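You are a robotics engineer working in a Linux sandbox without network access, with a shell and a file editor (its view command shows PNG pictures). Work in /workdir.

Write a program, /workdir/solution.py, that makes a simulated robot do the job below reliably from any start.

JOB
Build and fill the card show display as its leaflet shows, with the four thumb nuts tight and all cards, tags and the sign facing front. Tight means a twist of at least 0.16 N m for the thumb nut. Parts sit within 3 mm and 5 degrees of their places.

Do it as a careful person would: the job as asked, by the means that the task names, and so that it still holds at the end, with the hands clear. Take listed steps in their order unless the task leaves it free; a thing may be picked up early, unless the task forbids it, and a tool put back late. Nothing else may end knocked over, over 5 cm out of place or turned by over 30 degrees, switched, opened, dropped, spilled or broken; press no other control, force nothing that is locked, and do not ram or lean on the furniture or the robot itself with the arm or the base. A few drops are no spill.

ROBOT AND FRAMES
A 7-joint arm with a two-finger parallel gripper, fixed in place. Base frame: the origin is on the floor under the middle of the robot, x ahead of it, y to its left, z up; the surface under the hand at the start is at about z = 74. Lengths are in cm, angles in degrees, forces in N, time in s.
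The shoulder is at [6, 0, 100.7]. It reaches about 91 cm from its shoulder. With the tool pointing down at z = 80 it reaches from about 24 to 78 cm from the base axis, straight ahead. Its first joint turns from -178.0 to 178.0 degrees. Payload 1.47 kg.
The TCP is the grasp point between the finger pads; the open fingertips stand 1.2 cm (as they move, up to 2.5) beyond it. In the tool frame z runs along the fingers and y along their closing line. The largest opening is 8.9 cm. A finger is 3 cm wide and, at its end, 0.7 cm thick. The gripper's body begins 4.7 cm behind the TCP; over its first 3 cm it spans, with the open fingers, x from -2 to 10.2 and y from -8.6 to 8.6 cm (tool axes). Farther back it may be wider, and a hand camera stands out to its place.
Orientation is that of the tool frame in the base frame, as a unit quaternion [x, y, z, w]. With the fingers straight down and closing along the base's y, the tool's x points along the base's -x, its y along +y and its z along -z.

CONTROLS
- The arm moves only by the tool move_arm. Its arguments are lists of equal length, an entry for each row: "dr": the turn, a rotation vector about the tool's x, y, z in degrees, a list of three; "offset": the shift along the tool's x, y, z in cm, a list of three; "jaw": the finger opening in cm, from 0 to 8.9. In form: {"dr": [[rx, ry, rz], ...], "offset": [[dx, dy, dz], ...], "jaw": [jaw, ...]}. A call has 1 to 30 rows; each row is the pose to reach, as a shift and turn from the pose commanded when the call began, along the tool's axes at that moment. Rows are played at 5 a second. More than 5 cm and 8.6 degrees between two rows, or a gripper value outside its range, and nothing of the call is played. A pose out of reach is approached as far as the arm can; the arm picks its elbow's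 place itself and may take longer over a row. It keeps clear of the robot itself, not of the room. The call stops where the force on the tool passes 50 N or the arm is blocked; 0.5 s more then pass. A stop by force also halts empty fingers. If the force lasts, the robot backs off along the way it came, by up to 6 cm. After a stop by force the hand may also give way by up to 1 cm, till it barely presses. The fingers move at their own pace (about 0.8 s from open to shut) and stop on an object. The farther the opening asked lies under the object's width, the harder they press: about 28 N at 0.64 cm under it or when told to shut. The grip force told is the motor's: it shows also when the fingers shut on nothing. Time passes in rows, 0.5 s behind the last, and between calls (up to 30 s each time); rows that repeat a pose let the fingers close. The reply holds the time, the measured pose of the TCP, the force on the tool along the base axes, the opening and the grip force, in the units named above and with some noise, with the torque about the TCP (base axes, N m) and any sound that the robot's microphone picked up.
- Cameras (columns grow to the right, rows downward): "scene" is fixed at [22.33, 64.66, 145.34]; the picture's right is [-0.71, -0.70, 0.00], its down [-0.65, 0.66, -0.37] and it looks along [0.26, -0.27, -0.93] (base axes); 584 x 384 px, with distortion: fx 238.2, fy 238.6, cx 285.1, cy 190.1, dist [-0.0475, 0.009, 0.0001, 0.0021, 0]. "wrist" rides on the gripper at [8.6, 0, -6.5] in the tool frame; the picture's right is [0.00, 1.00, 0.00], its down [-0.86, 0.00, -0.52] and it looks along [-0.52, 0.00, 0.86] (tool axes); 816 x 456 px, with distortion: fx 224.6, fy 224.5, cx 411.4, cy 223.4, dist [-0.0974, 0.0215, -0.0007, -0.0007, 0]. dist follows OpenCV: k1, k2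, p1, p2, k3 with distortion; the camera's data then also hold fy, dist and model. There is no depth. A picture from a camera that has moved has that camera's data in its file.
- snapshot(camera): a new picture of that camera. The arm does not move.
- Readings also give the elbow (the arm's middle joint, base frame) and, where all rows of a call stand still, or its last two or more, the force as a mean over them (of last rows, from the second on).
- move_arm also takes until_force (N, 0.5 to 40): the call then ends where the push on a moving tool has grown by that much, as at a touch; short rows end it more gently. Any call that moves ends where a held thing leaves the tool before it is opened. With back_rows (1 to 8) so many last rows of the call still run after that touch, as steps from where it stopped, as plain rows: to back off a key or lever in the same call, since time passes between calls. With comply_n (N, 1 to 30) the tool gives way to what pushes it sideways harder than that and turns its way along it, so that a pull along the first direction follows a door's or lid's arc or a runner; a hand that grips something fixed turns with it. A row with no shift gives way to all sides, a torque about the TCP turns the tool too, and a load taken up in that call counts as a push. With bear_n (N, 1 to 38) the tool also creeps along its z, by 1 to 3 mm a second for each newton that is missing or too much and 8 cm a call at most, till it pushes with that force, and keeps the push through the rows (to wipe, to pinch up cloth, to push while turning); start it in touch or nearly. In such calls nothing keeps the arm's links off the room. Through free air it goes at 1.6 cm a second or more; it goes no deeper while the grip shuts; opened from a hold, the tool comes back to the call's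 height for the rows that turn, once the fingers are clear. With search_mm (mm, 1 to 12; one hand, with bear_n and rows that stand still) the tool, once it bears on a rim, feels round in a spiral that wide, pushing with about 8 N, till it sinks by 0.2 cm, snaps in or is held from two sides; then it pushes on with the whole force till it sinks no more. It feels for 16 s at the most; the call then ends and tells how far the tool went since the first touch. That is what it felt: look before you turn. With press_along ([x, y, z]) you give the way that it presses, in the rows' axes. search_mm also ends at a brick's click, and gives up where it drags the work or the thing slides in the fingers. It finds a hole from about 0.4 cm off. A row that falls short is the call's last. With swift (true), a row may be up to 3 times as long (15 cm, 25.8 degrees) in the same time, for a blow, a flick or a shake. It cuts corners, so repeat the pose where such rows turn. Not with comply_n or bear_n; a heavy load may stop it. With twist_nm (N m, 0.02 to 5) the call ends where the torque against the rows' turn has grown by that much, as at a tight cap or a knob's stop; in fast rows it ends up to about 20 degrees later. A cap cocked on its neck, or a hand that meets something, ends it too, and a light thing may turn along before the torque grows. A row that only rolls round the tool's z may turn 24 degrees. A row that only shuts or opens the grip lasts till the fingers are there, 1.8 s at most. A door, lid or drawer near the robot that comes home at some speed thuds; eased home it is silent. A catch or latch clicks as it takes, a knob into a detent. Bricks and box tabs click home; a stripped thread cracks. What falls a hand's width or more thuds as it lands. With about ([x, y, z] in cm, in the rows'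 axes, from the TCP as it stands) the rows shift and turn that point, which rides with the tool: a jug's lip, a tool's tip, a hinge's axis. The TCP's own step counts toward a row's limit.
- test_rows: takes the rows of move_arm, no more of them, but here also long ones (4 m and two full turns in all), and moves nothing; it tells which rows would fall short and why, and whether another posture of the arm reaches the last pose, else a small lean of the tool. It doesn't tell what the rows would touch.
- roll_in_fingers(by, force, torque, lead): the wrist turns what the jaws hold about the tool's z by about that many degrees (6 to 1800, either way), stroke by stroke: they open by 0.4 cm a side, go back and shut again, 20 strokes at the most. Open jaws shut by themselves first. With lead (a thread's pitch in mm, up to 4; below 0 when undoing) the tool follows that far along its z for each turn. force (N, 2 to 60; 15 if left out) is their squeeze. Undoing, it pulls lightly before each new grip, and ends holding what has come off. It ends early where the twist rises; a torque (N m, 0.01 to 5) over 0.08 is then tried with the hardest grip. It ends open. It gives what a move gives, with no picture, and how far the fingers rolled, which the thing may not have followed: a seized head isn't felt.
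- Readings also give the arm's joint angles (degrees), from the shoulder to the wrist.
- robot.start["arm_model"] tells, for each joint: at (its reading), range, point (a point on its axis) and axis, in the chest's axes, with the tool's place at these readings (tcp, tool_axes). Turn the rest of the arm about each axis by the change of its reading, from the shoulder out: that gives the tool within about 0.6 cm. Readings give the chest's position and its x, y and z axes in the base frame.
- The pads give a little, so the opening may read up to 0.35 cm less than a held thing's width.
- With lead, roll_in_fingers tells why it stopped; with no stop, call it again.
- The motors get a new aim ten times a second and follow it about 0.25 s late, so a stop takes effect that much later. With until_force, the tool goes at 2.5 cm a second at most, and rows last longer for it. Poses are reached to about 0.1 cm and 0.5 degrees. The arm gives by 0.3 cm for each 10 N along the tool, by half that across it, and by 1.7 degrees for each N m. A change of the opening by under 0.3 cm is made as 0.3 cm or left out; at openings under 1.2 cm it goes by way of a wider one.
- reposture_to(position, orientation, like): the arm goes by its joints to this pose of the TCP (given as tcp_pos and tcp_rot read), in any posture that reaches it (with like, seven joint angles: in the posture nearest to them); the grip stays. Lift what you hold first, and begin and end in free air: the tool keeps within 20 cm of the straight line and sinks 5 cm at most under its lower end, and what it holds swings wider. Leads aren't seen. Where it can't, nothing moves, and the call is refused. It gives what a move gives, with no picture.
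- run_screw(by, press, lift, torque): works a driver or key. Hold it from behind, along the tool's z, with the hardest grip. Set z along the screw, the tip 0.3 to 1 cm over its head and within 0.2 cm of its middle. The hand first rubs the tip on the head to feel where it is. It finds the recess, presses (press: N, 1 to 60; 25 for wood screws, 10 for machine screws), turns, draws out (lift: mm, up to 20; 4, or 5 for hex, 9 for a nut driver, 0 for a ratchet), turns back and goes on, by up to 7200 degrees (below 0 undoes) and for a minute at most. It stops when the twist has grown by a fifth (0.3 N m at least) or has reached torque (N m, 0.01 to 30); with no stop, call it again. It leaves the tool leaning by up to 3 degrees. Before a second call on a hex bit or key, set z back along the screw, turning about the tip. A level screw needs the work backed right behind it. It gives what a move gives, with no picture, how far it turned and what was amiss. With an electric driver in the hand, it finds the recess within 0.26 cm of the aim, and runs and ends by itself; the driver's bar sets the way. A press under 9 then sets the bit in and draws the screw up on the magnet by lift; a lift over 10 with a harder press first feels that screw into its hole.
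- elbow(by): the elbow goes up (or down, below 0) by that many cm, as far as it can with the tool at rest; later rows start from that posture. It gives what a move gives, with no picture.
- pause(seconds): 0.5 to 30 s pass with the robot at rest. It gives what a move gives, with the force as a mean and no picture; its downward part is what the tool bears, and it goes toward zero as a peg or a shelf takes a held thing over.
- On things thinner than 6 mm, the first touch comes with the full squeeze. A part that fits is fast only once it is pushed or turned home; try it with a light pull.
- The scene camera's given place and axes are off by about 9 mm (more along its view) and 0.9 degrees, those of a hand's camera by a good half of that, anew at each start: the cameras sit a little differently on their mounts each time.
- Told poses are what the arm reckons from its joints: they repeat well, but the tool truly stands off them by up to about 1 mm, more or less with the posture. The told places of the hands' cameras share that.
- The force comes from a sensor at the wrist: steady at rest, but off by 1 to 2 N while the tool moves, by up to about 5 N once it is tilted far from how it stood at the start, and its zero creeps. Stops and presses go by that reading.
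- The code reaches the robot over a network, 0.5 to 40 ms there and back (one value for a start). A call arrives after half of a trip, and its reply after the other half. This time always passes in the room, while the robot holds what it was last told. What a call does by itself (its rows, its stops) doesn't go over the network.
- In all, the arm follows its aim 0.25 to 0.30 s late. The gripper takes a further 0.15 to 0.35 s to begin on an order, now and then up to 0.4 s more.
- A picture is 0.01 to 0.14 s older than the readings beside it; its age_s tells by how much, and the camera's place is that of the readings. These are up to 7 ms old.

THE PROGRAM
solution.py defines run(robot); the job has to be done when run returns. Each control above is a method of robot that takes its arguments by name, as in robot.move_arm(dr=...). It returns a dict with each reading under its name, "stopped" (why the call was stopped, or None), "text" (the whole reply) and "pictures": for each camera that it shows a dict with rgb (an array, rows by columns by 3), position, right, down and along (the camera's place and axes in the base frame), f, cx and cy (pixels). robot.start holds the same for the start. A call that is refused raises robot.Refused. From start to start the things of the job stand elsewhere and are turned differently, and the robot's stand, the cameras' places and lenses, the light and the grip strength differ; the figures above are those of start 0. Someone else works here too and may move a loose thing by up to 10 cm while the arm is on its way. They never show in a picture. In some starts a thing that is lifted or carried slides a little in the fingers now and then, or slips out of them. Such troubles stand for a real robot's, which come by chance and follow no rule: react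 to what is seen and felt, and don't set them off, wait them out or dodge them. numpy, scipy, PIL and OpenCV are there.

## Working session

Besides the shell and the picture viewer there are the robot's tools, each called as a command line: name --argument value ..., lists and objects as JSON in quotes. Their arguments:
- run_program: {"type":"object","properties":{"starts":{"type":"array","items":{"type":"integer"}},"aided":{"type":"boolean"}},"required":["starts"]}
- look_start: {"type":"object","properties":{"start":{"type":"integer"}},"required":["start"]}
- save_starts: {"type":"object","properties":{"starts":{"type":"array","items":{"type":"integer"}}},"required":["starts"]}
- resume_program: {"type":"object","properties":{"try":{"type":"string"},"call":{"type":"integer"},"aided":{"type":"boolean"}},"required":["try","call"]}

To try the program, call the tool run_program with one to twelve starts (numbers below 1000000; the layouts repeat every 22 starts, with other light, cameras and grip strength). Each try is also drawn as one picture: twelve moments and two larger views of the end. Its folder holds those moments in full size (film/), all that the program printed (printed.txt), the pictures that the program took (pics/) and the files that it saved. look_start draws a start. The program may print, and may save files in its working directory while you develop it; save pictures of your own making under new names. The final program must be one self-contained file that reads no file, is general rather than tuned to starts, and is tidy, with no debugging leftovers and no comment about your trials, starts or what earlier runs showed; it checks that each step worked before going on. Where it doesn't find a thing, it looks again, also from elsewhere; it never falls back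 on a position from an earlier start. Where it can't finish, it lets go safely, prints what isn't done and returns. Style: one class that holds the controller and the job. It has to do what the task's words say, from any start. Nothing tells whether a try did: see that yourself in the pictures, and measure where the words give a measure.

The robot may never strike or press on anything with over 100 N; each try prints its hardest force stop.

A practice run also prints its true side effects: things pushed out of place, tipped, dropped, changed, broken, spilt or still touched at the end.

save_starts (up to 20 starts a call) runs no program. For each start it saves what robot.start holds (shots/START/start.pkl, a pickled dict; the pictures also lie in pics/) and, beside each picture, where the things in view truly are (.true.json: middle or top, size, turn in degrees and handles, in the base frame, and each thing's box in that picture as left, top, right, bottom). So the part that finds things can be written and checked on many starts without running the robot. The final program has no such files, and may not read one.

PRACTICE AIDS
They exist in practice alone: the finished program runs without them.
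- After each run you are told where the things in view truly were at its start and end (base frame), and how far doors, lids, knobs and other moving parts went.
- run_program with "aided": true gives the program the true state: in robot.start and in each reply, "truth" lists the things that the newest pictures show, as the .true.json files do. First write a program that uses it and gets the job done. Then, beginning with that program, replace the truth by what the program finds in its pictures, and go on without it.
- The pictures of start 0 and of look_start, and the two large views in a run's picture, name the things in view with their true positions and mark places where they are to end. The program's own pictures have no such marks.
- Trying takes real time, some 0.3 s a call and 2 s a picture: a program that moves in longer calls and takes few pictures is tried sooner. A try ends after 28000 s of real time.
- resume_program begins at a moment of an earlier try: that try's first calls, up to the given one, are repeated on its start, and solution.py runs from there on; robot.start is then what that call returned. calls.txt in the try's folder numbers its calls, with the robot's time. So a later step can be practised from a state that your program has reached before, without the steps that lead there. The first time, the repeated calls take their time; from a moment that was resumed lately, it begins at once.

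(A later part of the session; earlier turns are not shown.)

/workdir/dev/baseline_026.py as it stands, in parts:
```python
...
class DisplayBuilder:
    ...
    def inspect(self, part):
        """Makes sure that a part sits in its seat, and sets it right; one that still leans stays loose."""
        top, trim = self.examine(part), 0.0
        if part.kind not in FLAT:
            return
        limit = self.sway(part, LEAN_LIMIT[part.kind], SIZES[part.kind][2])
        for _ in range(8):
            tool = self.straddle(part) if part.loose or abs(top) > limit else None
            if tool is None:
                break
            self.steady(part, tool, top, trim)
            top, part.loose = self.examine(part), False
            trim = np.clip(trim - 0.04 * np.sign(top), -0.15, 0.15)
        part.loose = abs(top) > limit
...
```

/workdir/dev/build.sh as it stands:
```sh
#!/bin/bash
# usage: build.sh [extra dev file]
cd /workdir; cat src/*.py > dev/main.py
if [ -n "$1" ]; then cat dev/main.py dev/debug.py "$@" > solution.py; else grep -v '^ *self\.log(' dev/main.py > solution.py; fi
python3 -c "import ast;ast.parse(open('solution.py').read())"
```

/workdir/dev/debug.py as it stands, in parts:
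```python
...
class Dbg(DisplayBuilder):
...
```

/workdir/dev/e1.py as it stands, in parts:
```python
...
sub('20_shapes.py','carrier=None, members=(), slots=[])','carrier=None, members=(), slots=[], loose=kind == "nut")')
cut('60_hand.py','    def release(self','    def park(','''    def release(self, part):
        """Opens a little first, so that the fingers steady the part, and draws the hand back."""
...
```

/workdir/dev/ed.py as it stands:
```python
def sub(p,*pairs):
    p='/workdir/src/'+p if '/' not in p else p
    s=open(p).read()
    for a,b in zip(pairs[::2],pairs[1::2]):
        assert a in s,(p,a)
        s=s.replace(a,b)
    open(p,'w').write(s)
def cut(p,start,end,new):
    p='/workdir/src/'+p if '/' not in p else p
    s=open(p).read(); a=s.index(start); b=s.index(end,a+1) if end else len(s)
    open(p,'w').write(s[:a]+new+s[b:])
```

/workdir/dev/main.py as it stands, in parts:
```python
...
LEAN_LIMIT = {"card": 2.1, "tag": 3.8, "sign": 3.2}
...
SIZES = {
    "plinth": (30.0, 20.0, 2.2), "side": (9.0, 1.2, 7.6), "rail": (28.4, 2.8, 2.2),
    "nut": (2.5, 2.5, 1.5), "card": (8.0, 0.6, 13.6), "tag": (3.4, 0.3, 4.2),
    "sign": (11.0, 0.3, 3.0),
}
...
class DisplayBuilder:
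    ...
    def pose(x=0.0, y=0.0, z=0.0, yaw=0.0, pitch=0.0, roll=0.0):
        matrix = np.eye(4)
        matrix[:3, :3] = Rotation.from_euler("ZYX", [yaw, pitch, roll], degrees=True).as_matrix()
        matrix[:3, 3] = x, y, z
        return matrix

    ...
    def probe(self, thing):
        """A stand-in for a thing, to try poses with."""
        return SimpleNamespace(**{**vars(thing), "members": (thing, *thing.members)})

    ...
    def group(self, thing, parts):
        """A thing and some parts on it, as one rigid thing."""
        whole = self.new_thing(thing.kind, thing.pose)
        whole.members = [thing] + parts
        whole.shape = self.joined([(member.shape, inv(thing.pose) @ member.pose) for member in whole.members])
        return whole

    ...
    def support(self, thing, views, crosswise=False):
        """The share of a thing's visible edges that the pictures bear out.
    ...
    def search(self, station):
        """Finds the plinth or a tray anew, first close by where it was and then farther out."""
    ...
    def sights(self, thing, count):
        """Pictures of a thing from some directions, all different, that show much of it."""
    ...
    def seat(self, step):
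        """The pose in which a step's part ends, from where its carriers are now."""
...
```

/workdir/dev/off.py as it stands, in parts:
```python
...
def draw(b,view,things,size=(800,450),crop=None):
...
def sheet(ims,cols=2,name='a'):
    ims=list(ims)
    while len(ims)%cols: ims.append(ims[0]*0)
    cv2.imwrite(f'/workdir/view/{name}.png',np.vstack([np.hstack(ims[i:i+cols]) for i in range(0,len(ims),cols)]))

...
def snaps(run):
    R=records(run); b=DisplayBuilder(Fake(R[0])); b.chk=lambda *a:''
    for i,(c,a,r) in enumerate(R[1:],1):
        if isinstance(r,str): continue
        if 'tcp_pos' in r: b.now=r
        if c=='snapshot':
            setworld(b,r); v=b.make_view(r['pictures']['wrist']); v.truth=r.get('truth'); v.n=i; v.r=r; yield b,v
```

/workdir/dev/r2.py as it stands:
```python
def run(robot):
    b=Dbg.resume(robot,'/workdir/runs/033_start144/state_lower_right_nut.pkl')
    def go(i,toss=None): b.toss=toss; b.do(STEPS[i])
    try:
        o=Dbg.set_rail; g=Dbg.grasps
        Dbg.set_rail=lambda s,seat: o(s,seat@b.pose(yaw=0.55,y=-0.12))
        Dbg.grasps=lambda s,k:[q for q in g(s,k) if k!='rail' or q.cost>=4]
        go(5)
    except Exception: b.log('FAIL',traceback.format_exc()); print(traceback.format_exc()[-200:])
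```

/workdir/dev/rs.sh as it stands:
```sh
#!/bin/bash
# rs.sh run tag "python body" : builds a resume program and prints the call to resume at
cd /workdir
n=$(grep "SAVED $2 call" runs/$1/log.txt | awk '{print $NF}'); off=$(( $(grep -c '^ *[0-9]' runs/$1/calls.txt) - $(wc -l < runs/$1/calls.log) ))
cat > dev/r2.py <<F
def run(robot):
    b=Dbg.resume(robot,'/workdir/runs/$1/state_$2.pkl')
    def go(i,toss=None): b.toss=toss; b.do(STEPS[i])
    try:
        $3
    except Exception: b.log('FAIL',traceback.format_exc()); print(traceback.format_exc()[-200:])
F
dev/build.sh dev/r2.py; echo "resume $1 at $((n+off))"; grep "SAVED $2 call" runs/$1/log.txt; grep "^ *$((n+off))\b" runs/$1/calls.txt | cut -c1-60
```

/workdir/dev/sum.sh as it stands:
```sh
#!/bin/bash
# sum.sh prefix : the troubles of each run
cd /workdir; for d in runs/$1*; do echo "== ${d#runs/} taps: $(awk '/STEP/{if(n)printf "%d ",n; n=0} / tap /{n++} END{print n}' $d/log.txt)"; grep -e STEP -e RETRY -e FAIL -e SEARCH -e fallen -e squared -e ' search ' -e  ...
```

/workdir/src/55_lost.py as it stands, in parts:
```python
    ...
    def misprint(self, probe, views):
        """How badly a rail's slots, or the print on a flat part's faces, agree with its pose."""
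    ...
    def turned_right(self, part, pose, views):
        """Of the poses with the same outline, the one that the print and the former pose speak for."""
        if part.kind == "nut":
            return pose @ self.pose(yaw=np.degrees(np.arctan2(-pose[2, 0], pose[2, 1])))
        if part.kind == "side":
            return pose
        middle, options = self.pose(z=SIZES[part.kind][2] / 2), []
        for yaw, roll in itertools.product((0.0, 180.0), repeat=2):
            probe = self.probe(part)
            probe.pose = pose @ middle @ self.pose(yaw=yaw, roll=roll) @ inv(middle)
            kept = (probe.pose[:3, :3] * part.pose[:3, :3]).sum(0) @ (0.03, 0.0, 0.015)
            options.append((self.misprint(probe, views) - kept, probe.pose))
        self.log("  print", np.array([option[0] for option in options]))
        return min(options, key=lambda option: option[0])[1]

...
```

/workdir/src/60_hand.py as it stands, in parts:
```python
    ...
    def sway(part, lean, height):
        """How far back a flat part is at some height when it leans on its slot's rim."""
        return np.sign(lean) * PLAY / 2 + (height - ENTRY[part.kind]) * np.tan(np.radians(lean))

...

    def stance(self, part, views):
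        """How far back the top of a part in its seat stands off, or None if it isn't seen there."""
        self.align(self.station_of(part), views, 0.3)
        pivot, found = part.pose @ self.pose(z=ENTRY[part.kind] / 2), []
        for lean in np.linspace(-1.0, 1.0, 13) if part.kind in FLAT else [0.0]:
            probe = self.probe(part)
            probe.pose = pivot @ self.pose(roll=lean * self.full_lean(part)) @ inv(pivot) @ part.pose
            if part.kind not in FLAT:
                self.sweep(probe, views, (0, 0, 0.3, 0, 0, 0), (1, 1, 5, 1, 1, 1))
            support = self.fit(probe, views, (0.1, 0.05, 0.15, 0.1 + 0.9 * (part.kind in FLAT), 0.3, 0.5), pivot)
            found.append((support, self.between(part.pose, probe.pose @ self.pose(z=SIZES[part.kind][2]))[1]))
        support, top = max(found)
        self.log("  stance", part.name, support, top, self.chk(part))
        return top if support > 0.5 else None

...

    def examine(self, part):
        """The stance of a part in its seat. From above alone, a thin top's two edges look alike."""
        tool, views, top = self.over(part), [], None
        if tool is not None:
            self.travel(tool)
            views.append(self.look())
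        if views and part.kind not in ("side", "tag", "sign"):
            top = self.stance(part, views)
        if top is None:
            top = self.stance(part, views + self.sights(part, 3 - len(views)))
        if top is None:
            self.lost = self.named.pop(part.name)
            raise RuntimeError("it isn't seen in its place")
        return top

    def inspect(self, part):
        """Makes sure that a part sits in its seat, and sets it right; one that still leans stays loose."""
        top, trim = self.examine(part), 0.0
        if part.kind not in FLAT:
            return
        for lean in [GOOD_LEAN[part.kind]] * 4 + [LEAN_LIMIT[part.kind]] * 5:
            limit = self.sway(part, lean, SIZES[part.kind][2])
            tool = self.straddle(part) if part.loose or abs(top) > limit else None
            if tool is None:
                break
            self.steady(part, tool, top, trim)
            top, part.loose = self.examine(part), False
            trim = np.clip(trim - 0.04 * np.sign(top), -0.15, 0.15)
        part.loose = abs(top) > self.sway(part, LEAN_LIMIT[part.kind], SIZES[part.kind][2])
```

```bash
cd /workdir; grep -e Error runs/034_start144/log.txt | head -3; cat runs/035_start144/log.txt | cut -c1-160 | head -60
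```

```text
    raise RuntimeError("it slipped out of the fingers")
RuntimeError: it slipped out of the fingers
AttributeError: Can't get local object 'run.<locals>.sr'
[658] STEP upper rail
[658] pick None [0.   0.   3.88] [0.04 0.18 0.98] 2.8 4.4
[665]   update rail 0.929 1.0 [ 0.06  0.1   0.03  1.92  0.09 -0.09]
[671]   gripped 2.81 [ 0.65  0.12 -0.04] [-0.04  0.1   0.02] [ 0.03  0.01 -0.02  0.24 -0.    0.24] [  2.4  41.6  10.2  87.9   4.   58.4 -28.1]
[673]   lifted 2.81 [ 0.5  0.3 -1.2] [-0.06  0.08  0.01] T:0.0 0.0 -0.0 tilt 11 !!
[681]   align plinth 0.84 0.661 [ 0.02 -0.02 -0.01  0.49  0.08 -0.52]
[683]   held T:0.0 0.0 0.0 tilt 1
[683]   watch 0.914 1.0 [-0.01 -0.01  0.    0.    0.01  0.12] T:0.0 0.0 0.0 tilt 1
[683]   align plinth 0.88 0.733 [ 0.02  0.04  0.02  0.59 -0.02  0.03]
[692]   watch 0.909 1.0 [ 0.    0.02 -0.03  0.01  0.03 -0.01] T:0.0 0.1 -0.1 tilt 1
[692]   tap [0. 0. 0.] 0.614 0.021 T:0.0 0.0 -0.1 tilt 1
[698]   home [ 0.06  0.03 -0.04  0.11 -0.09  0.  ] [0.  0.  0.2] [-0.06  0.04  0.  ]
[704]   align plinth 0.838 0.765 [-0.01 -0.    0.01  0.29 -0.07  0.34]
[704]   stance upper rail 0.899 0.007 T:0.0 0.0 -0.0 tilt 0
[704] SAVED upper_rail call 27
```

```bash
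cd /workdir; cat > /tmp/body.txt <<'E'
o=Dbg.set_rail; g=Dbg.grasps
        Dbg.set_rail=lambda s,seat: o(s,seat@b.pose(yaw=-0.2,y=0.03))
        Dbg.grasps=lambda s,k:[q for q in g(s,k) if k!='rail' or q.cost>=4]
        go(5)
E
dev/rs.sh 033_start144 lower_right_nut "$(cat /tmp/body.txt)"
```

```text
resume 033_start144 at 215
[658] SAVED lower_right_nut call 215
215 657.9 s snapshot
```

resume_program --try "033_start144" --call 215 --aided true

```text
start 144: the program ran to its end; ended at 754 s after 62 calls; force stops 0; side effects: none; picture: runs/036_start144/film.png
truly, at the start (base frame, cm): display plinth middle [35.0, 47.2, 75.1], turned -164.0 degrees; slotted rail middle [56.3, 20.0, 76.0], turned 47.0 degrees; slotted rail middle [63.1, 14.4, 75.9], turned 37.0 degrees; stepped side middle [47.1, 19.0, 80.3], turned -43.0 degrees; stepped side middle [56.6, 29.3, 80.3], turned -43.0 degrees; red card slab middle [6.1, 73.4, 81.7], turned -45.0 degrees; blue card slab middle [-3.7, 63.7, 81.7], turned -45.0 degrees; yellow card slab middle [12.7, 79.8, 81.7], turned -45.0 degrees; green card slab middle [2.8, 70.1, 81.7], turned -45.0 degrees; purple card slab middle [9.4, 76.6, 81.7], turned -45.0 degrees; orange card slab middle [-0.5, 66.9, 81.7], turned -45.0 degrees; white price tag middle [8.9, 59.3, 77.0], turned -45.0 degrees; pink price tag middle [13.2, 63.5, 77.0], turned -45.0 degrees; teal price tag middle [4.7, 55.1, 77.0], turned -45.0 degrees; display sign middle [18.8, 69.3, 76.4], turned -45.0 degrees; thumb nut middle [40.3, 21.2, 75.6], turned 137.0 degrees
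truly, at the end (base frame, cm): display plinth middle [35.0, 47.2, 75.1], turned -164.0 degrees; slotted rail middle [35.4, 46.1, 79.5], turned 16.0 degrees; slotted rail middle [37.0, 40.4, 83.5], turned 16.0 degrees; stepped side middle [23.8, 39.6, 80.2], turned -164.0 degrees; stepped side middle [48.4, 46.7, 80.2], turned -164.0 degrees; red card slab middle [6.1, 73.4, 81.7], turned -45.0 degrees; blue card slab middle [-3.7, 63.7, 81.7], turned -45.0 degrees; yellow card slab middle [12.7, 79.8, 81.7], turned -45.0 degrees; green card slab middle [2.8, 70.1, 81.7], turned -45.0 degrees; purple card slab middle [9.4, 76.6, 81.7], turned -45.0 degrees; orange card slab middle [-0.5, 66.9, 81.7], turned -45.0 degrees; white price tag middle [8.9, 59.3, 77.0], turned -45.0 degrees; pink price tag middle [13.2, 63.5, 77.0], turned -45.0 degrees; teal price tag middle [4.7, 55.1, 77.0], turned -45.0 degrees; display sign middle [18.8, 69.3, 76.4], turned -45.0 degrees; thumb nut middle [40.3, 21.2, 75.6], turned 137.0 degrees
```

```bash
cd /workdir; cat runs/036_start144/log.txt | cut -c1-160 | head -60
```

```text
[658] STEP upper rail
[658] pick None [0.   0.   3.88] [0.04 0.18 0.98] 2.8 4.4
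[665]   update rail 0.929 1.0 [ 0.06  0.1   0.03  1.92  0.09 -0.09]
[673]   gripped 2.81 [ 0.31  0.31 -0.02] [-0.15  0.14 -0.01] [ 0.02 -0.04 -0.02 -0.02  0.35 -0.27] [  2.3  41.3  10.3  88.5   4.   57.7 -28.6]
[675]   lifted 2.81 [ 0.5  0.  -1.2] [-0.02  0.08  0.  ] T:-0.0 0.0 -0.0 tilt 11 !!
[682]   align plinth 0.859 0.755 [ 0.02  0.   -0.03  0.49 -0.07 -0.47]
[684]   held T:-0.0 -0.0 -0.1 tilt 2
[684]   watch 0.926 1.0 [-0.03 -0.01 -0.01  0.01 -0.02 -0.09] T:-0.0 -0.0 -0.1 tilt 2
[684]   align plinth 0.875 0.705 [ 0.03  0.02  0.    0.57 -0.04 -0.02]
[695]   watch 0.905 1.0 [-0.05  0.02  0.01 -0.    1.9   0.1 ] T:-0.0 0.1 -0.0 tilt 2
[695]   tap [0. 0. 0.] 0.521 0.461 T:-0.0 0.0 -0.1 tilt 2
[705]   tap [0.12 0.   0.  ] 0.103 0.056 T:0.0 0.0 -0.1 tilt 0
[717]   watch 0.925 0.9 [-0.04 -0.    0.03  0.01  1.51 -0.04] T:-0.1 0.0 0.0 tilt 2
[717]   tap [-0.12  0.    0.  ] 0.454 0.392 T:-0.1 0.0 -0.0 tilt 2
[719]   binds 0.784 [ 1.5  0.8 -1.1] [-0.05  0.03  0.02]
[730]   watch 0.889 0.75 [-0.07 -0.04  0.01  0.01  2.11  0.03] T:0.0 0.0 -0.0 tilt 3 !!
[730]   tap [0.  0.1 0. ] 0.632 0.576 T:0.0 0.1 -0.0 tilt 3 !!
[742]   watch 0.903 0.875 [-0.    0.    0.01  0.01 -0.09 -0.  ] T:0.0 0.1 -0.0 tilt 0
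[742]   tap [ 0.  -0.1  0. ] 0.538 0.021 T:0.0 0.1 -0.0 tilt 0
[749]   home [ 0.09 -0.08 -0.06  0.14 -0.17  0.1 ] [ 0.3  0.  -0.1] [-0.07  0.11  0.02]
[754]   align plinth 0.853 0.688 [-0.02  0.01 -0.04  0.34  0.08 -0.02]
[754]   stance upper rail 0.939 0.002 T:-0.1 -0.1 -0.0 tilt 0
[754] SAVED upper_rail call 62
```

```bash
cd /workdir; grep -n -e 'pink tag' -e RETRY -e END -e TILTS runs/033_start135/log.txt | cut -c1-170 | head -50; echo; sed -n '/STEP green card/,/STEP yellow/p' runs/033_start135/log.txt | head -30 | cut -c1-170
```

```text
8:[65] colours ['teal tag', 'white tag', 'pink tag']
185:[1274] STEP pink tag
186:[1274] pick pink tag [ 0.   -0.    4.15] [0. 0. 1.] 0.3 1.9
199:[1338]   stance pink tag 0.612 0.146 T:0.0 0.0 0.0 tilt 2
203:[1366]   stance pink tag 0.729 0.223 T:0.0 0.0 0.0 tilt 3 !!
207:[1397]   stance pink tag 0.664 0.123 T:0.0 -0.1 -0.0 tilt 0
330:[1923] RETRY the fingers met something []
415:[2224] TILTS 
440:[2277] STEP pink tag
442:[2295]   stance pink tag 0.649 -0.327 T:0.1 -0.0 -0.0 tilt 0
446:[2319] END  ['pink tag']

[1846] STEP green card
[1846] pick green card [-0.    0.   12.97] [-0.01 -0.    1.  ] 0.6 3.4
[1851]   align card tray 0.807 0.801 [ 0.02  0.04 -0.08  0.    0.31 -0.07]
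[1857]   gripped 0.64 [-1.01 -0.21  1.6 ] [ 0.04 -0.13  0.01] [-0.    0.   -0.06  0.14  0.    0.1 ] [ 58.2  33.2  29.8  90.6 -17.8  60.8 -40.5]
[1861]   lifted 0.64 [-0.9 -0.1  1.1] [ 0.03 -0.14  0.  ] T:0.1 -0.1 0.0 tilt 0
[1867]   align plinth 0.629 0.593 [ 0.02 -0.02 -0.02  0.16  0.13  0.32]
[1870]   held T:-0.0 -0.1 0.1 tilt 0
[1870]   align plinth 0.663 0.664 [ 0.    0.03  0.01  0.2   0.11 -0.11]
[1870]   update lower rail 0.918 0.8 [-0.    0.02  0.   -0.   -0.   -0.11]
[1881]   rim -0.091 T:0.0 -0.0 0.0 tilt 0
[1881]   felt T:0.0 -0.0 -0.0 tilt 0
[1888]   tap [0. 0.] -0.576
[1892]   home [ 0.03 -0.   -0.01 -0.24  0.16  0.15] [-0.9  0.   1.8] [ 0.03 -0.15  0.  ]
[1900]   align plinth 0.666 0.63 [ 0.   -0.   -0.    0.21  0.13  0.12]
[1900]   stance green card 0.892 0.011 T:0.0 -0.1 -0.0 tilt 0
[1911]   nudge -3.223 [-0.05 -0.04  0.02] T:0.1 -0.5 -0.0 tilt 4 !!
[1915]   nudge 0.1 [ 0.04  0.01 -0.03] T:0.1 -0.0 -0.0 tilt 1
[1920]   align plinth 0.707 0.719 [-0.01 -0.08 -0.   -0.03  0.25 -0.08]
[1920]   stance green card 0.597 0.346 T:-0.0 -0.6 -0.0 tilt 4 !!
[1923] SAVED retry1 call 765
[1923] RETRY the fingers met something []
[1928]   align plinth 0.707 0.737 [ 0.    0.01 -0.02 -0.03  0.2   0.04]
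[1928]   stance green card 0.783 -1.065 T:-0.0 -0.6 -0.0 tilt 4 !!
[1933]   nudge -3.223 [ 0.02  0.07 -0.01] T:-0.0 -0.6 -0.0 tilt 4 !!
[1936]   nudge 0.1 [ 0.   -0.04  0.06] T:0.0 0.0 -0.0 tilt 1
[1942]   align plinth 0.718 0.741 [ 0.02  0.    0.01  0.01  0.2  -0.04]
[1942]   stance green card 0.875 -0.07 T:-0.0 -0.1 -0.0 tilt 0
[1942] SAVED green_card call 779
[1942] STEP yellow card
[2233] STEP green card
```

```bash
cd /workdir; dev/sum.sh 033_start139; sed -n '/STEP yellow card/,/STEP orange/p' runs/033_start139/log.txt | head -50 | cut -c1-170; grep -n 'stopped' runs/033_start139/calls.log | grep -v -e until_force -e twist | cut -c1-700
```

```text
== 033_start139 taps: 4 2 1 3 1 1 8 4 8 8 3 3 1 2 1 3 3 5 0
yellow card: [2207] RETRY the arm was stopped on its way []
purple card: [3050] TILTS 
white tag: [3131] END []
[2088] STEP yellow card
[2088]   plan 374 17:2.7+18 w0.6 l-30 0:1.8+18 w0.6 l-30 0.514
[2088] pick yellow card [ 1.73 -0.   12.44] [ 0.5  -0.    0.86] 0.6 2.2
[2098]   align card tray 0.845 0.824 [ 0.01 -0.   -0.02  0.22  0.16 -0.02]
[2104]   gripped 0.65 [-0.33 -0.46 -0.43] [ 0.07 -0.04 -0.02] [ 0.01  0.02 -0.02 -0.24 -0.08  0.03] [ 61.7  60.8  36.6  56.8  -7.9  50.6 125.9]
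[2107]   lifted 0.65 [-0.3 -0.3 -1.3] [ 0.07 -0.02  0.  ] T:0.1 -0.0 -0.0 tilt 0
[2113]   align card tray 0.844 0.825 [-0.03 -0.01  0.07  0.29  0.03  0.02]
[2116]   held T:0.1 -0.0 -0.1 tilt 0
[2116]   align card tray 0.841 0.8 [ 0.01 -0.01  0.1   0.26  0.05  0.04]
[2126]   rim -0.005 T:0.0 -0.0 -0.1 tilt 0
[2126]   felt T:0.0 -0.0 -0.1 tilt 0
[2133]   tap [0. 0.] -0.598
[2137]   home [-0.02  0.05 -0.02  0.26  0.09  0.  ] [-0.6 -0.8  0.1] [0.08 0.01 0.  ]
[2150] SAVED put1 call 889
[2150] LOST yellow card [-6.16 61.51 81.81]
[2166]   align card tray 0.684 0.675 [-0.04  0.03 -0.04  0.1   0.26 -0.02]
[2166]   likeliest 1.40/0.93/0 1.39/0.92/0 1.38/0.91/0 1.11/0.74/179 1.02/0.63/9
[2190]   likeliest 1.33/0.82/0 1.33/0.82/0 1.33/0.82/0 1.33/0.81/0 1.31/0.80/0
[2190]   print [0.09 0.07 0.09 0.16]
[2190]   found 0.819 179 T:0.1 0.1 -0.0 tilt 0
[2190] SAVED found2 call 908
[2198]   plan 193 17:4.7+18 w8.0 l60 12:2.4+18 w8.0 l-29 12:6.2+18 w8.0 l45 4:2.9+18 w8.0 l-45 0.723
[2198] pick yellow card [0.   1.85 7.33] [-0.87  0.    0.49] 8.0 8.9
[2207] SAVED retry3 call 911
[2207] RETRY the arm was stopped on its way []
[2210]   plan 238 17:2.9+19 w8.0 l-45 13:6.2+19 w8.0 l45 13:2.4+18 w8.0 l-29 4:4.7+18 w8.0 l60 0.723
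[2210] pick yellow card [0.   1.91 6.77] [ 0.71 -0.    0.7 ] 8.0 8.9
[2229]   update yellow card 0.833 0.842 [-0.03 -0.01 -0.11  0.03  0.1   0.02]
[2237]   gripped 7.99 [ 0.5  -0.58  0.67] [0.01 0.11 0.09] [-0.02 -0.02  0.01 -0.02  0.21  0.11] [ 73.4  46.3  51.3 103.9 -92.7  71.1 -55.5]
[2240]   lifted 7.99 [ 0.7 -0.7 -0.2] [0.04 0.13 0.13] T:0.1 0.1 0.1 tilt 0
[2256]   align kit tray 0.883 0.897 [ 0.   -0.06 -0.03 -0.07 -0.09  0.19]
[2258]   held T:0.1 0.0 -0.1 tilt 91 !!
[2258]   watch 0.976 0.962 [-0.02 -0.06 -0.   -0.35  0.18 -0.01] T:0.1 0.0 -0.1 tilt 91 !!
[2258]   align kit tray 0.862 0.854 [-0.02 -0.03 -0.06  0.14 -0.05 -0.12]
[2275] SAVED put4 call 935
[2275] LOST yellow card [43.69  5.5  81.81]
[2292]   align kit tray 0.853 0.884 [ 0.01 -0.01 -0.07  0.   -0.14 -0.01]
[2292]   likeliest 1.62/0.96/90 1.59/0.96/89 1.59/0.94/90 1.56/0.94/89 1.55/0.89/90
[2318]   likeliest 1.66/0.88/90 1.65/0.88/90 1.64/0.86/89 1.35/0.62/89 1.21/0.56/94
[2318]   print [2.97 0.63 0.66 3.23]
[2318]   found 0.884 89 T:0.0 -0.0 0.2 tilt 90 !!
[2318] SAVED found5 call 955
[2327]   plan 54 17:6.3+19 w8.0 l44 0:2.9+19 w8.0 l-45 0.514
[2327] pick yellow card [ 0.   -1.91  6.83] [-0.71  0.    0.71] 8.0 8.9
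[2336]   update yellow card 0.973 0.952 [-0.01 -0.01  0.06 -0.12 -0.22  0.05]
[2345]   ground 0.103 [ 0.5 -0.4  0.9] [0.02 0.11 0.1 ]
[2349]   gripped 7.99 [ 0.53 -1.05  2.34] [0.18 0.23 0.11] [ 0.   -0.   -0.02 -0.05  0.07 -0.19] [ 109.8  -54.2 -109.   157.5   21.   -27.4  -87.5]
[2353]   lifted 7.99 [ 0.6 -0.7 -0.2] [0.06 0.1  0.11] T:0.1 0.0 -0.0 tilt 90 !!
[2368]   align card tray 0.714 0.768 [-0.02 -0.12  0.05 -0.08  0.19  0.09]
[2371]   held T:0.1 0.2 -0.3 tilt 0
```

```bash
cd /workdir; cat runs/033*/log.txt | grep ' stance ' | python3 -c "
import sys,re,collections,numpy as np
D=collections.defaultdict(list)
for l in sys.stdin:
    m=re.search(r'stance (.*?) (\d\.\d+) (-?\d\.\d+) T:(\S+) (\S+) (\S+) tilt (\d+)',l)
    if m: D[m.group(1).split()[-1]].append((float(m.group(2)),float(m.group(3)),int(m.group(7))))
for k,v in D.items():
    v=np.array(v); print(k,len(v),np.percentile(v[:,0],[0,2,5,10,25,50]).round(2))
v=np.array(D['card']); print(v[v[:,0]<0.75].tolist())
v=np.array(D['tag']); 
for t in range(8): print('tag tilt',t,np.sort(np.abs(v[v[:,2]==t,1])).round(2)[[0,-3,-2,-1]] if (v[:,2]==t).sum()>3 else v[v[:,2]==t,1],(v[:,2]==t).sum())
"; sed -n '/STEP left side/,/STEP lower rail/p' runs/033_start134/log.txt | cut -c1-150 | head -40
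```

```text
side 25 [0.47 0.53 0.59 0.62 0.63 0.69]
rail 23 [0.86 0.86 0.87 0.89 0.91 0.93]
nut 46 [0.8  0.8  0.81 0.82 0.84 0.87]
tag 114 [0.51 0.61 0.66 0.7  0.75 0.8 ]
sign 49 [0.75 0.79 0.81 0.84 0.87 0.9 ]
card 267 [0.6  0.69 0.75 0.8  0.84 0.89]
[[0.686, 0.894, 4.0], [0.743, 0.011, 0.0], [0.597, 0.346, 4.0], [0.714, -0.953, 4.0], [0.736, -0.147, 0.0], [0.684, -0.221, 0.0], [0.657, 0.98, 4.0], [0.743, -0.981, 4.0], [0.74, -0.859, 4.0], [0.639, -0.878, 4.0], [0.722, -0.958, 4.0], [0.635, 0.007, 4.0], [0.743, 0.098, 0.0], [0.694, -0.924, 4.0]]
tag tilt 0 [0.   0.16 0.2  0.33] 89
tag tilt 1 [0.04 0.05 0.05 0.07] 4
tag tilt 2 [0.1  0.15 0.15 0.16] 6
tag tilt 3 [0.16 0.22 0.23 0.25] 11
tag tilt 4 [0.27] 1
tag tilt 5 [-0.3] 1
tag tilt 6 [-0.35  -0.323] 2
tag tilt 7 [] 0
[96] STEP left side
[96] pick None [ 2.7  -0.    6.89] [0. 0. 1.] 1.2 2.8
[101]   align kit tray 0.627 0.639 [ 0.03 -0.15 -0.16  0.04 -0.03  0.1 ]
[109]   gripped 1.2 [-0.37 -0.21  0.2 ] [ 0.04 -0.04  0.02] [-0.02 -0.04 -0.04 -0.03  0.07 -0.05] [  1.9  54.   28.8  66.6 -25.4  65.2 -25. ]
[112]   lifted 1.2 [-0.3  0.1 -0.6] [-0.01 -0.05  0.01] T:0.1 -0.0 0.2 tilt 1
[118]   align plinth 0.897 0.788 [ 0.07 -0.04  0.01  0.03 -0.07  0.06]
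[121]   held T:0.1 -0.0 0.1 tilt 0
[121]   align plinth 0.82 0.676 [ 0.02  0.02  0.03 -0.07 -0.02 -0.01]
[132]   rim -0.171 T:0.2 0.0 0.2 tilt 0
[132]   felt T:0.2 0.0 0.0 tilt 0
[138]   tap [0. 0.] -0.561
[142]   home [-0.02  0.1  -0.01  0.27  0.01 -0.07] [ 0.2 -0.1  3.8] [0.13 0.11 0.02]
[160]   align plinth 0.682 0.537 [-0.08 -0.01  0.01 -0.06 -0.13  0.03]
[160]   stance left side 0.466 -0.011 T:0.1 0.1 0.0 tilt 0
[160] SAVED retry1 call 83
[160] RETRY it isn't seen in its place []
[162] LOST left side [58.89 38.75 78.74]
[182]   align plinth 0.765 0.609 [ 0.03 -0.01 -0.02 -0.06 -0.1  -0.05]
[182]   likeliest 0.80/0.55/0 0.79/0.55/0 0.75/0.37/14 0.70/0.33/15 0.67/0.32/14
[199]   likeliest 0.86/0.58/0 0.86/0.57/0 0.85/0.57/0 0.85/0.56/0 0.75/0.48/1
[229]   align plinth 0.809 0.706 [ 0.02 -0.04 -0.06 -0.01  0.07 -0.01]
[229]   likeliest 0.66/0.39/160 0.65/0.48/1 0.62/0.44/1 0.62/0.31/20 0.59/0.27/29
[254]   likeliest 0.91/0.60/0 0.50/0.24/24 0.50/0.25/147 0.49/0.24/22 0.49/0.22/17
[254]   found 0.605 0 T:0.0 0.1 -0.0 tilt 0
[254] SAVED found2 call 126
[272]   align plinth 0.756 0.664 [-0.04  0.08  0.01 -0.2  -0.06 -0.03]
[272]   stance left side 0.609 -0.003 T:0.0 0.1 0.0 tilt 0
[272] SAVED left_side call 135
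[272] STEP right side
[272] pick None [ 2.7  -0.    6.89] [-0. -0.  1.] 1.2 2.8
[277]   align kit tray 0.715 0.716 [ 0.01  0.17 -0.02  0.05 -0.02 -0.04]
[283]   gripped 1.2 [-0.2  -0.38  0.56] [ 0.09 -0.04  0.02] [-0.01 -0.    0.02 -0.08 -0.11  0.17] [-24.3  36.9  41.1 101.8 -29.9  52.7 -25.8]
[286]   lifted 1.2 [-0.3 -0.5 -0.1] [ 0.09 -0.06  0.01] T:-0.0 -0.1 0.0 tilt 0
[292]   align plinth 0.733 0.65 [-0.07 -0.1  -0.07 -0.23 -0.12 -0.1 ]
[295]   held T:-0.0 -0.0 -0.0 tilt 0
[295]   align plinth 0.725 0.643 [-0.03  0.04 -0.02 -0.08 -0.11 -0.07]
[305]   rim -0.024 T:-0.1 -0.0 0.0 tilt 0
[305]   felt T:-0.1 -0.0 0.0 tilt 0
[309]   tap [0. 0.] -0.004
[317]   tap [0.12 0.  ] -0.569
```

```bash
cd /workdir; sed -n 1,60p dev/off.py
```

```text
import sys,pickle,json,time; sys.path.insert(0,'/workdir/dev')
import os; os.system('cat /workdir/src/*.py > /tmp/m$$; mv /tmp/m$$ /workdir/dev/main.py')
from main import *
np.set_printoptions(precision=2,suppress=True,linewidth=200)
class Fake:
    class Refused(Exception): pass
    def __init__(s,st): s.start=st
MOUNT=np.eye(4); MOUNT[:3,:3]=np.array([[0,1,0],[-.856,0,-.517],[-.517,0,.856]]).T; MOUNT[:3,3]=[8.625,0,-6.455]
def mk(s): return DisplayBuilder(Fake(pickle.load(open(f'/workdir/shots/{s%22}/start.pkl','rb'))))
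def vw(b,path):
    v=b.make_view(pickle.load(open(path,'rb'))['pictures']['wrist']); v.tool=v.told@inv(MOUNT); return v
def truth(s):
    th={}
    for c in ('scene','wrist'):
        for t in json.load(open(f'/workdir/shots/{s%22}/pics/000_{c}.true.json'))['things']: th[(t['name'],tuple(t['centre']))]=t
    return list(th.values())
def draw(b,view,things,size=(800,450),crop=None):
    U=[];G=[]
    for t in things:
        P,uv,n,br=b.seen_edges(t,view)
        if len(P):
            o,c=b.nearest_edges(view,uv,n,br,1.5); U.append(uv); G.append((abs(o)<.8)&(c>view.faint))
    U=np.vstack(U+[np.zeros((0,2))]);G=np.hstack(G+[[]])
    lo,hi=(np.maximum(U.min(0)-12,0),np.minimum(U.max(0)+12,[816,456])) if len(U) and crop is None else (np.array([0,0]),np.array([816,456])) if crop in (None,'all') else (np.array(crop[:2]),np.array(crop[2:]))
    k=min(size[0]/(hi[0]-lo[0]),size[1]/(hi[1]-lo[1]))
    im=cv2.warpAffine(np.clip(view.image[...,::-1],0,255).astype(np.uint8),np.array([[k,0,-k*lo[0]],[0,k,-k*lo[1]]],float),size,flags=cv2.INTER_CUBIC)
    for a,g in zip(U,G): cv2.circle(im,tuple(np.round((a-lo)*k).astype(int)),1,(0,255,0) if g else (0,0,255),-1)
    return im
def sheet(ims,cols=2,name='a'):
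    ims=list(ims)
    while len(ims)%cols: ims.append(ims[0]*0)
    cv2.imwrite(f'/workdir/view/{name}.png',np.vstack([np.hstack(ims[i:i+cols]) for i in range(0,len(ims),cols)]))

DisplayBuilder.log=lambda s,*a: print(*[np.round(x,2) if isinstance(x,(np.ndarray,float)) else x for x in a])
def records(run):
    R=[]
    with open(f'/workdir/runs/{run}/rec.pkl','rb') as f:
        while True:
            try: R.append(pickle.load(f))
            except EOFError: return R
def load(run):
    """builder and views (by call number)"""
    R=records(run); b=DisplayBuilder(Fake(R[0])); V={}
    for i,(c,a,r) in enumerate(R[1:],1):
        if isinstance(r,str): continue
        if 'tcp_pos' in r: b.now=r
        if c=='snapshot' and 'wrist' in r['pictures']: V[i]=b.make_view(r['pictures']['wrist']); V[i].truth=r.get('truth')
    return b,V
def raw(v,size=(800,447)): return cv2.resize(np.clip(v.image[...,::-1],0,255).astype(np.uint8),size)
def tr(run,name,lo=0,hi=9999):
    last=None
    for i,x in enumerate(records(run)[1:],1):
        r=x[2]
        if lo<=i<=hi and not isinstance(r,str) and r.get('truth'):
            t=[(t['centre'],t['yaw'],t['tilt']) for t in r['truth'] if name in t['name']]
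            if t!=last: print(i,x[0],r.get('clock'),r.get('tcp_pos'),t)
            last=t
def state(run,tag):
    import re
    n=int(re.search(r'SAVED %s call (\d+)'%tag,open(f'/workdir/runs/{run}/log.txt').read()).group(1))
```

```bash
cd /workdir; sed -n 60,100p dev/off.py; cat > dev/t12.py <<'E'
import sys; sys.path.insert(0,'/workdir/dev')
from off import *
b,S=snaps('033_start134')[:2] if False else (None,None)
E
```

```text
    n=int(re.search(r'SAVED %s call (\d+)'%tag,open(f'/workdir/runs/{run}/log.txt').read()).group(1))
    b=DisplayBuilder.__new__(DisplayBuilder); b.__dict__.update(pickle.load(open(f'/workdir/runs/{run}/state_{tag}.pkl','rb')))
    with open(f'/workdir/runs/{run}/rec.pkl','rb') as f:
        for i in range(n+1):
            r=pickle.load(f)
            if i and not isinstance(r[2],str) and 'tcp_pos' in r[2]: b.now=r[2]
    b.robot=Fake(None); b.chk=lambda *a:''; return b
def setworld(b,r):
    W=r['world']; b.things=[b.new_thing(w[0],w[2],w[1]) for w in W]; b.named={t.name:t for t in b.things if t.name}; b.held=b.lost=None
    for t,w in zip(b.things,W):
        t.carrier=None if w[3] is None else b.things[w[3]]
        if w[4]: b.held=t; b.grip=r['held'][2]
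        if w[5]: b.lost=t
    b.mount_error=r['mount_error']; b.table=r['table']
def snaps(run):
    R=records(run); b=DisplayBuilder(Fake(R[0])); b.chk=lambda *a:''
    for i,(c,a,r) in enumerate(R[1:],1):
        if isinstance(r,str): continue
        if 'tcp_pos' in r: b.now=r
        if c=='snapshot':
            setworld(b,r); v=b.make_view(r['pictures']['wrist']); v.truth=r.get('truth'); v.n=i; v.r=r; yield b,v
```

```bash
cd /workdir; cat > dev/t12.py <<'E'
import sys; sys.path.insert(0,'/workdir/dev')
from off import *
ims=[]
for b,v in snaps('033_start134'):
    if 74<=v.n<=83 and 'left side' in b.named:
        t=b.named['left side']; print(v.n,v.faint,b.support(t,[v])); ims.append(draw(b,v,[t],(500,400)))
    if v.n>83: break
sheet(ims,3)
E
python3 dev/t12.py
```

```text
76 5.343961 0.14285714285714285
79 5.4970136 0.3140495867768595
83 5.2828193 0.4632352941176471
```

View /workdir/view/a.png

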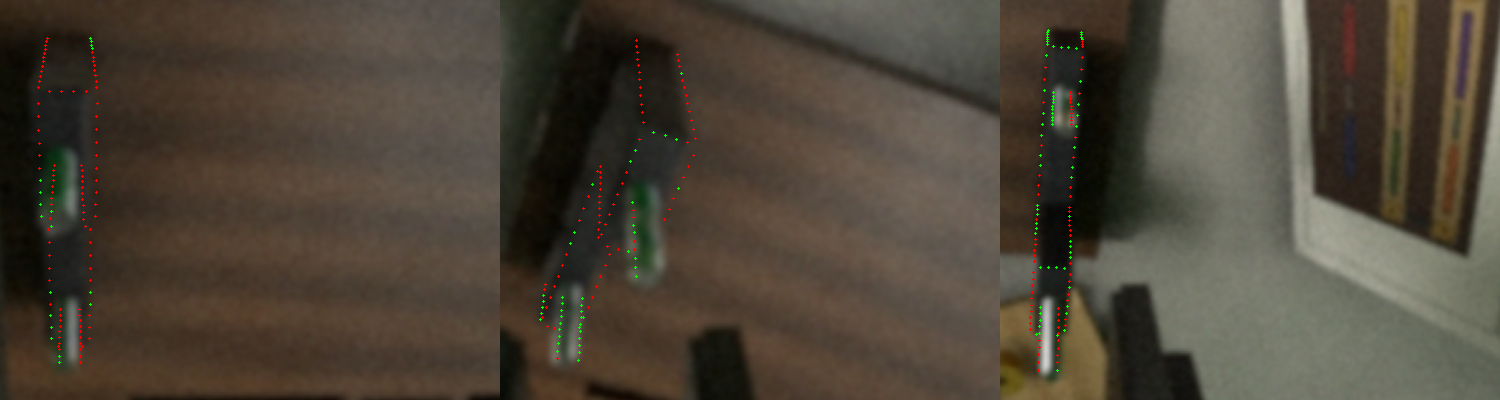

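```bash
cd /workdir; cat > /tmp/e.py <<'E'
import sys; sys.path.insert(0,'/workdir/dev')
from ed import *
sub('60_hand.py','def stance(self, part, views):','def stance(self, part, views, least):',
'return top if support > 0.5 else None','return top if support > least else None',
'''            top = self.stance(part, views)
        if top is None:
            top = self.stance(part, views + self.sights(part, 3 - len(views)))
''','''            top = self.stance(part, views, 0.75)
        if top is None:
            views += self.sights(part, count - len(views))
            top = self.stance(part, views, 0.36 if part.kind == "side" else 0.5)
''','def examine(self, part):','def examine(self, part, count=3):',
'''        part.loose = abs(top) > self.sway(part, LEAN_LIMIT[part.kind], SIZES[part.kind][2])''',
'''        limit = self.sway(part, LEAN_LIMIT[part.kind], SIZES[part.kind][2])
        part.loose = abs(top) > limit and abs(self.examine(part, 5)) > limit''')
sub('55_lost.py','''        middle, options = self.pose(z=SIZES[part.kind][2] / 2), []
''','''        middle, options = self.pose(z=SIZES[part.kind][2] / 2), []
        trust = 10.0 if norm((pose @ middle - part.pose @ middle)[:3, 3]) < 3.0 else 1.0
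''','kept = (probe.pose[:3, :3] * part.pose[:3, :3]).sum(0) @ (0.03, 0.0, 0.015)','kept = trust * (probe.pose[:3, :3] * part.pose[:3, :3]).sum(0) @ (0.03, 0.0, 0.015)')
E
python3 /tmp/e.py; cat runs/0[23]*/log.txt | grep -A1 '  print' | grep -v '^--' | paste - - | sed -e 's/\[[0-9]*\] *//g' | cut -c1-110 | tail -70
```

```text
print [2.31 0.33 0.38 1.86]	found 0.752 107 T:-0.1 -0.0 -0.1 tilt 107 !!
print [ 2.35 -0.02  0.07  2.38]	found 0.91 89 T:-0.1 -0.0 -0.1 tilt 90 !!
print [-0.02  0.07  0.11  0.09]	found 0.825 1 T:-0.0 0.1 -0.0 tilt 2
print [2.53 0.4  1.99 2.59]	found 0.902 106 T:0.0 -0.1 0.1 tilt 108 !!
print [2.66 0.44 1.81 2.69]	found 0.894 90 T:0.1 0.0 -0.1 tilt 90 !!
print [-0.02  0.06  0.11  0.09]	found 0.778 0 T:-0.0 0.1 -0.1 tilt 0
print [2.59 0.43 2.05 2.65]	found 0.911 89 T:-0.1 -0.0 0.1 tilt 90 !!
print [-0.03  0.05  0.09  0.08]	found 0.857 0 T:0.0 0.1 -0.0 tilt 1
print [1.7  0.03 0.08 1.84]	found 0.905 115 T:0.0 -0.1 -0.1 tilt 113 !!
print [0.05 0.07 0.1  0.13]	found 0.885 0 T:0.1 -0.1 -0.0 tilt 0
print [ 0.14  0.09 -0.01  0.11]	found 0.875 0 T:0.0 -0.1 0.0 tilt 0
print [0.05 0.07 0.09 0.15]	found 0.888 0 T:-0.1 -0.1 -0.0 tilt 0
print [0.03 0.11 0.13 0.12]	found 0.739 0 T:-0.1 -0.2 -0.0 tilt 0
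print [0.05 0.08 0.09 0.14]	found 0.871 0 T:-0.1 -0.1 0.0 tilt 0
print [0.01 0.11 0.14 0.1 ]	found 0.727 0 T:-0.1 -0.0 0.0 tilt 0
print [0.01 0.09 0.1  0.11]	found 0.854 2 T:-0.0 0.0 0.0 tilt 2
print [1.98 0.   0.09 2.13]	found 0.964 89 T:0.1 -0.1 -0.2 tilt 90 !!
print [1.9  0.04 0.13 1.9 ]	found 0.966 89 T:-0.0 0.0 -0.1 tilt 90 !!
print [0.33 1.66 1.53 0.3 ]	found 0.867 94 T:0.1 -0.0 0.0 tilt 90 !!
print [0.06 0.26 0.3  0.16]	found 0.772 10 T:0.1 0.2 -0.0 tilt 7 !!
print [0.05 0.28 0.34 0.2 ]	found 0.812 5 T:0.1 0.1 0.0 tilt 7 !!
print [ 0.14  0.12 -0.01  0.09]	found 0.818 2 T:-0.1 -0.2 -0.0 tilt 0
print [0.   0.17 0.19 0.1 ]	found 0.824 0 T:-0.0 0.0 0.0 tilt 0
print [0.32 0.29 0.29 0.48]	found 0.652 80 T:6.6 -4.5 12.6 tilt 0 !!
print [-0.04 -0.01  0.01  0.04]	found 0.689 87 T:2.3 -5.9 11.6 tilt 0 !!
print [0.1  0.6  0.52 0.19]	found 0.751 20 T:0.1 0.1 0.1 tilt 20 !!
print [0.06 0.06 0.08 0.15]	found 0.846 179 T:-0.0 -0.1 0.2 tilt 0
print [0.82 2.73 2.5  0.85]	found 0.924 90 T:0.0 -0.1 -0.0 tilt 90 !!
print [0.05 0.06 0.08 0.13]	found 0.871 0 T:-0.0 0.1 0.1 tilt 0
print [-0.02  0.05  0.09  0.09]	found 0.802 0 T:0.1 0.0 -0.0 tilt 0
print [0.08 0.05 0.07 0.15]	found 0.88 179 T:0.1 0.0 -0.1 tilt 0
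print [2.55 1.08 1.11 2.84]	found 0.872 90 T:0.0 -0.1 -0.0 tilt 90 !!
print [0.06 0.07 0.08 0.13]	found 0.87 4 T:-0.0 -0.1 0.1 tilt 4 !!
print [-0.03  1.34  1.31  0.06]	found 0.859 28 T:-0.0 -0.1 0.0 tilt 28 !!
print [0.02 0.06 0.08 0.13]	found 0.803 4 T:0.0 -0.1 0.0 tilt 4 !!
print [0.01 0.1  0.12 0.11]	found 0.805 4 T:-0.0 0.1 0.0 tilt 4 !!
print [0.02 0.11 0.13 0.11]	found 0.792 0 T:-0.2 -0.1 -0.0 tilt 0
print [0.03 0.09 0.1  0.12]	found 0.833 3 T:-0.1 0.0 0.0 tilt 3 !!
print [0.52 3.14 3.08 0.58]	found 0.879 89 T:-0.0 0.1 -0.0 tilt 90 !!
print [0.02 0.11 0.13 0.11]	found 0.895 0 T:-0.2 -0.0 0.1 tilt 0
print [0.02 0.16 0.16 0.12]	found 0.846 0 T:-0.0 0.1 0.0 tilt 0
print [0.13 0.13 0.04 0.11]	found 0.793 4 T:-0.0 0.0 0.1 tilt 4 !!
print [0.02 0.13 0.14 0.11]	found 0.861 0 T:-0.0 0.0 0.0 tilt 0
print [0.29 3.28 3.39 0.36]	found 0.917 80 T:0.0 -0.0 0.1 tilt 81 !!
print [-0.02  0.08  0.14  0.08]	found 0.817 3 T:0.1 -0.1 -0.0 tilt 2
print [0.02 0.12 0.15 0.11]	found 0.788 4 T:-0.3 0.0 0.0 tilt 4 !!
print [0.02 0.12 0.13 0.12]	found 0.725 0 T:-0.1 -0.0 0.0 tilt 0
print [-230.83 -136.43 -230.77 -136.37]	found 0.757 90 T:-0.1 -0.0 -0.1 tilt 90 !!
print [-337.79 -220.36 -337.84 -220.41]	found 0.624 0 T:-2.6 0.1 -0.0 tilt 0 !!
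print [-157.16 -234.58 -157.22 -234.64]	found 0.806 90 T:-0.1 0.1 0.0 tilt 90 !!
print [-148.36   57.82 -148.42   57.76]	found 0.923 179 T:-0.0 -0.0 -0.1 tilt 180 !!
print [-376.24 -244.62 -376.18 -244.56]	found 0.888 89 T:-0.0 -0.1 0.1 tilt 90 !!
print [-336.78 -214.36 -336.84 -214.42]	found 0.937 0 T:-0.1 0.0 0.1 tilt 0
print [-725.84 -393.62 -725.78 -393.56]	found 0.885 0 T:0.1 -0.1 -0.0 tilt 0
print [0.17 1.79 1.85 1.52]	found 0.966 89 T:0.0 0.0 0.0 tilt 90 !!
print [2.01 0.39 1.85 2.04]	found 0.942 90 T:0.0 -0.0 -0.1 tilt 90 !!
print [-0.02  0.05  0.09  0.09]	found 0.778 1 T:-0.1 0.0 -0.0 tilt 0
print [0.02 0.09 0.1  0.11]	found 0.88 4 T:-0.0 0.0 0.1 tilt 4 !!
print [0.04 0.15 0.16 0.14]	found 0.829 2 T:-0.0 0.0 -0.0 tilt 3 !!
print [0.05 0.06 0.08 0.12]	found 0.864 1 T:0.1 -0.1 -0.1 tilt 2
print [-0.01  0.13  0.15  0.09]	found 0.864 0 T:-0.1 -0.0 0.0 tilt 0
print [0.01 0.09 0.11 0.12]	found 0.925 0 T:-0.2 0.1 0.1 tilt 0
print [0.01 0.11 0.14 0.1 ]	found 0.78 0 T:-0.2 0.0 0.1 tilt 0
print [0.   0.12 0.13 0.1 ]	found 0.772 4 T:-0.1 0.0 0.1 tilt 4 !!
print [0.09 0.07 0.09 0.16]	found 0.819 179 T:0.1 0.1 -0.0 tilt 0
print [2.97 0.63 0.66 3.23]	found 0.884 89 T:0.0 -0.0 0.2 tilt 90 !!
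print [0.05 0.1  0.11 0.13]	found 0.893 3 T:0.0 -0.1 0.1 tilt 4 !!
print [0.08 0.08 0.09 0.15]	found 0.823 179 T:0.1 0.1 -0.0 tilt 0
print [0.72 2.84 2.96 0.75]	found 0.946 89 T:0.0 -0.1 0.1 tilt 90 !!
print [0.09 0.1  0.11 0.17]	found 0.884 0 T:0.1 -0.2 -0.0 tilt 0
```

```bash
cd /workdir; cat > /tmp/e.py <<'E'
import sys; sys.path.insert(0,'/workdir/dev')
from ed import *
sub('55_lost.py','''        trust = 10.0 if norm((pose @ middle - part.pose @ middle)[:3, 3]) < 3.0 else 1.0
''','','''kept = trust * (probe.pose[:3, :3] * part.pose[:3, :3]).sum(0) @ (0.03, 0.0, 0.015)
            options.append((self.misprint(probe, views) - kept, probe.pose))''','''kept = (probe.pose[:3, :3] * part.pose[:3, :3]).sum(0)
            bonus = kept @ (0.03, 0.0, 0.015) + 0.25 * (kept.min() > 0.85)
            options.append((self.misprint(probe, views) - bonus, probe.pose))''')
E
python3 /tmp/e.py; grep -n "found 0.[0-9]* 179" runs/033*/log.txt | cut -c1-100; for s in 135 139 140 141 142 143 133 134 136 137 138; do echo "$s: $(grep -c ' plan ' runs/033_start$s/log.txt) plans, $(grep -c LOST runs/033_start$s/log.txt) lost, $(grep -c ' tap ' runs/033_start$s/log.txt) taps, end $(tail -1 runs/033_start$s/log.txt | cut -c1-20)"; done
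```

```text
runs/033_start139/log.txt:369:[2190]   found 0.819 179 T:0.1 0.1 -0.0 tilt 0
runs/033_start139/log.txt:486:[2746]   found 0.823 179 T:0.1 0.1 -0.0 tilt 0
135: 0 plans, 0 lost, 27 taps, end [2319] END  ['pink t
139: 7 plans, 6 lost, 61 taps, end [3131] END  []
140: 0 plans, 0 lost, 26 taps, end [2212] END  []
141: 0 plans, 0 lost, 22 taps, end [2220] END  []
142: 0 plans, 0 lost, 36 taps, end [2304] END whi3 []
143: 0 plans, 0 lost, 20 taps, end [2290] END  []
133: 4 plans, 8 lost, 31 taps, end [2787] END  []
134: 0 plans, 1 lost, 23 taps, end [2195] END  []
136: 1 plans, 2 lost, 30 taps, end [2285] END  []
137: 1 plans, 1 lost, 26 taps, end [2326] END  []
138: 3 plans, 3 lost, 29 taps, end [2647] END  []
```

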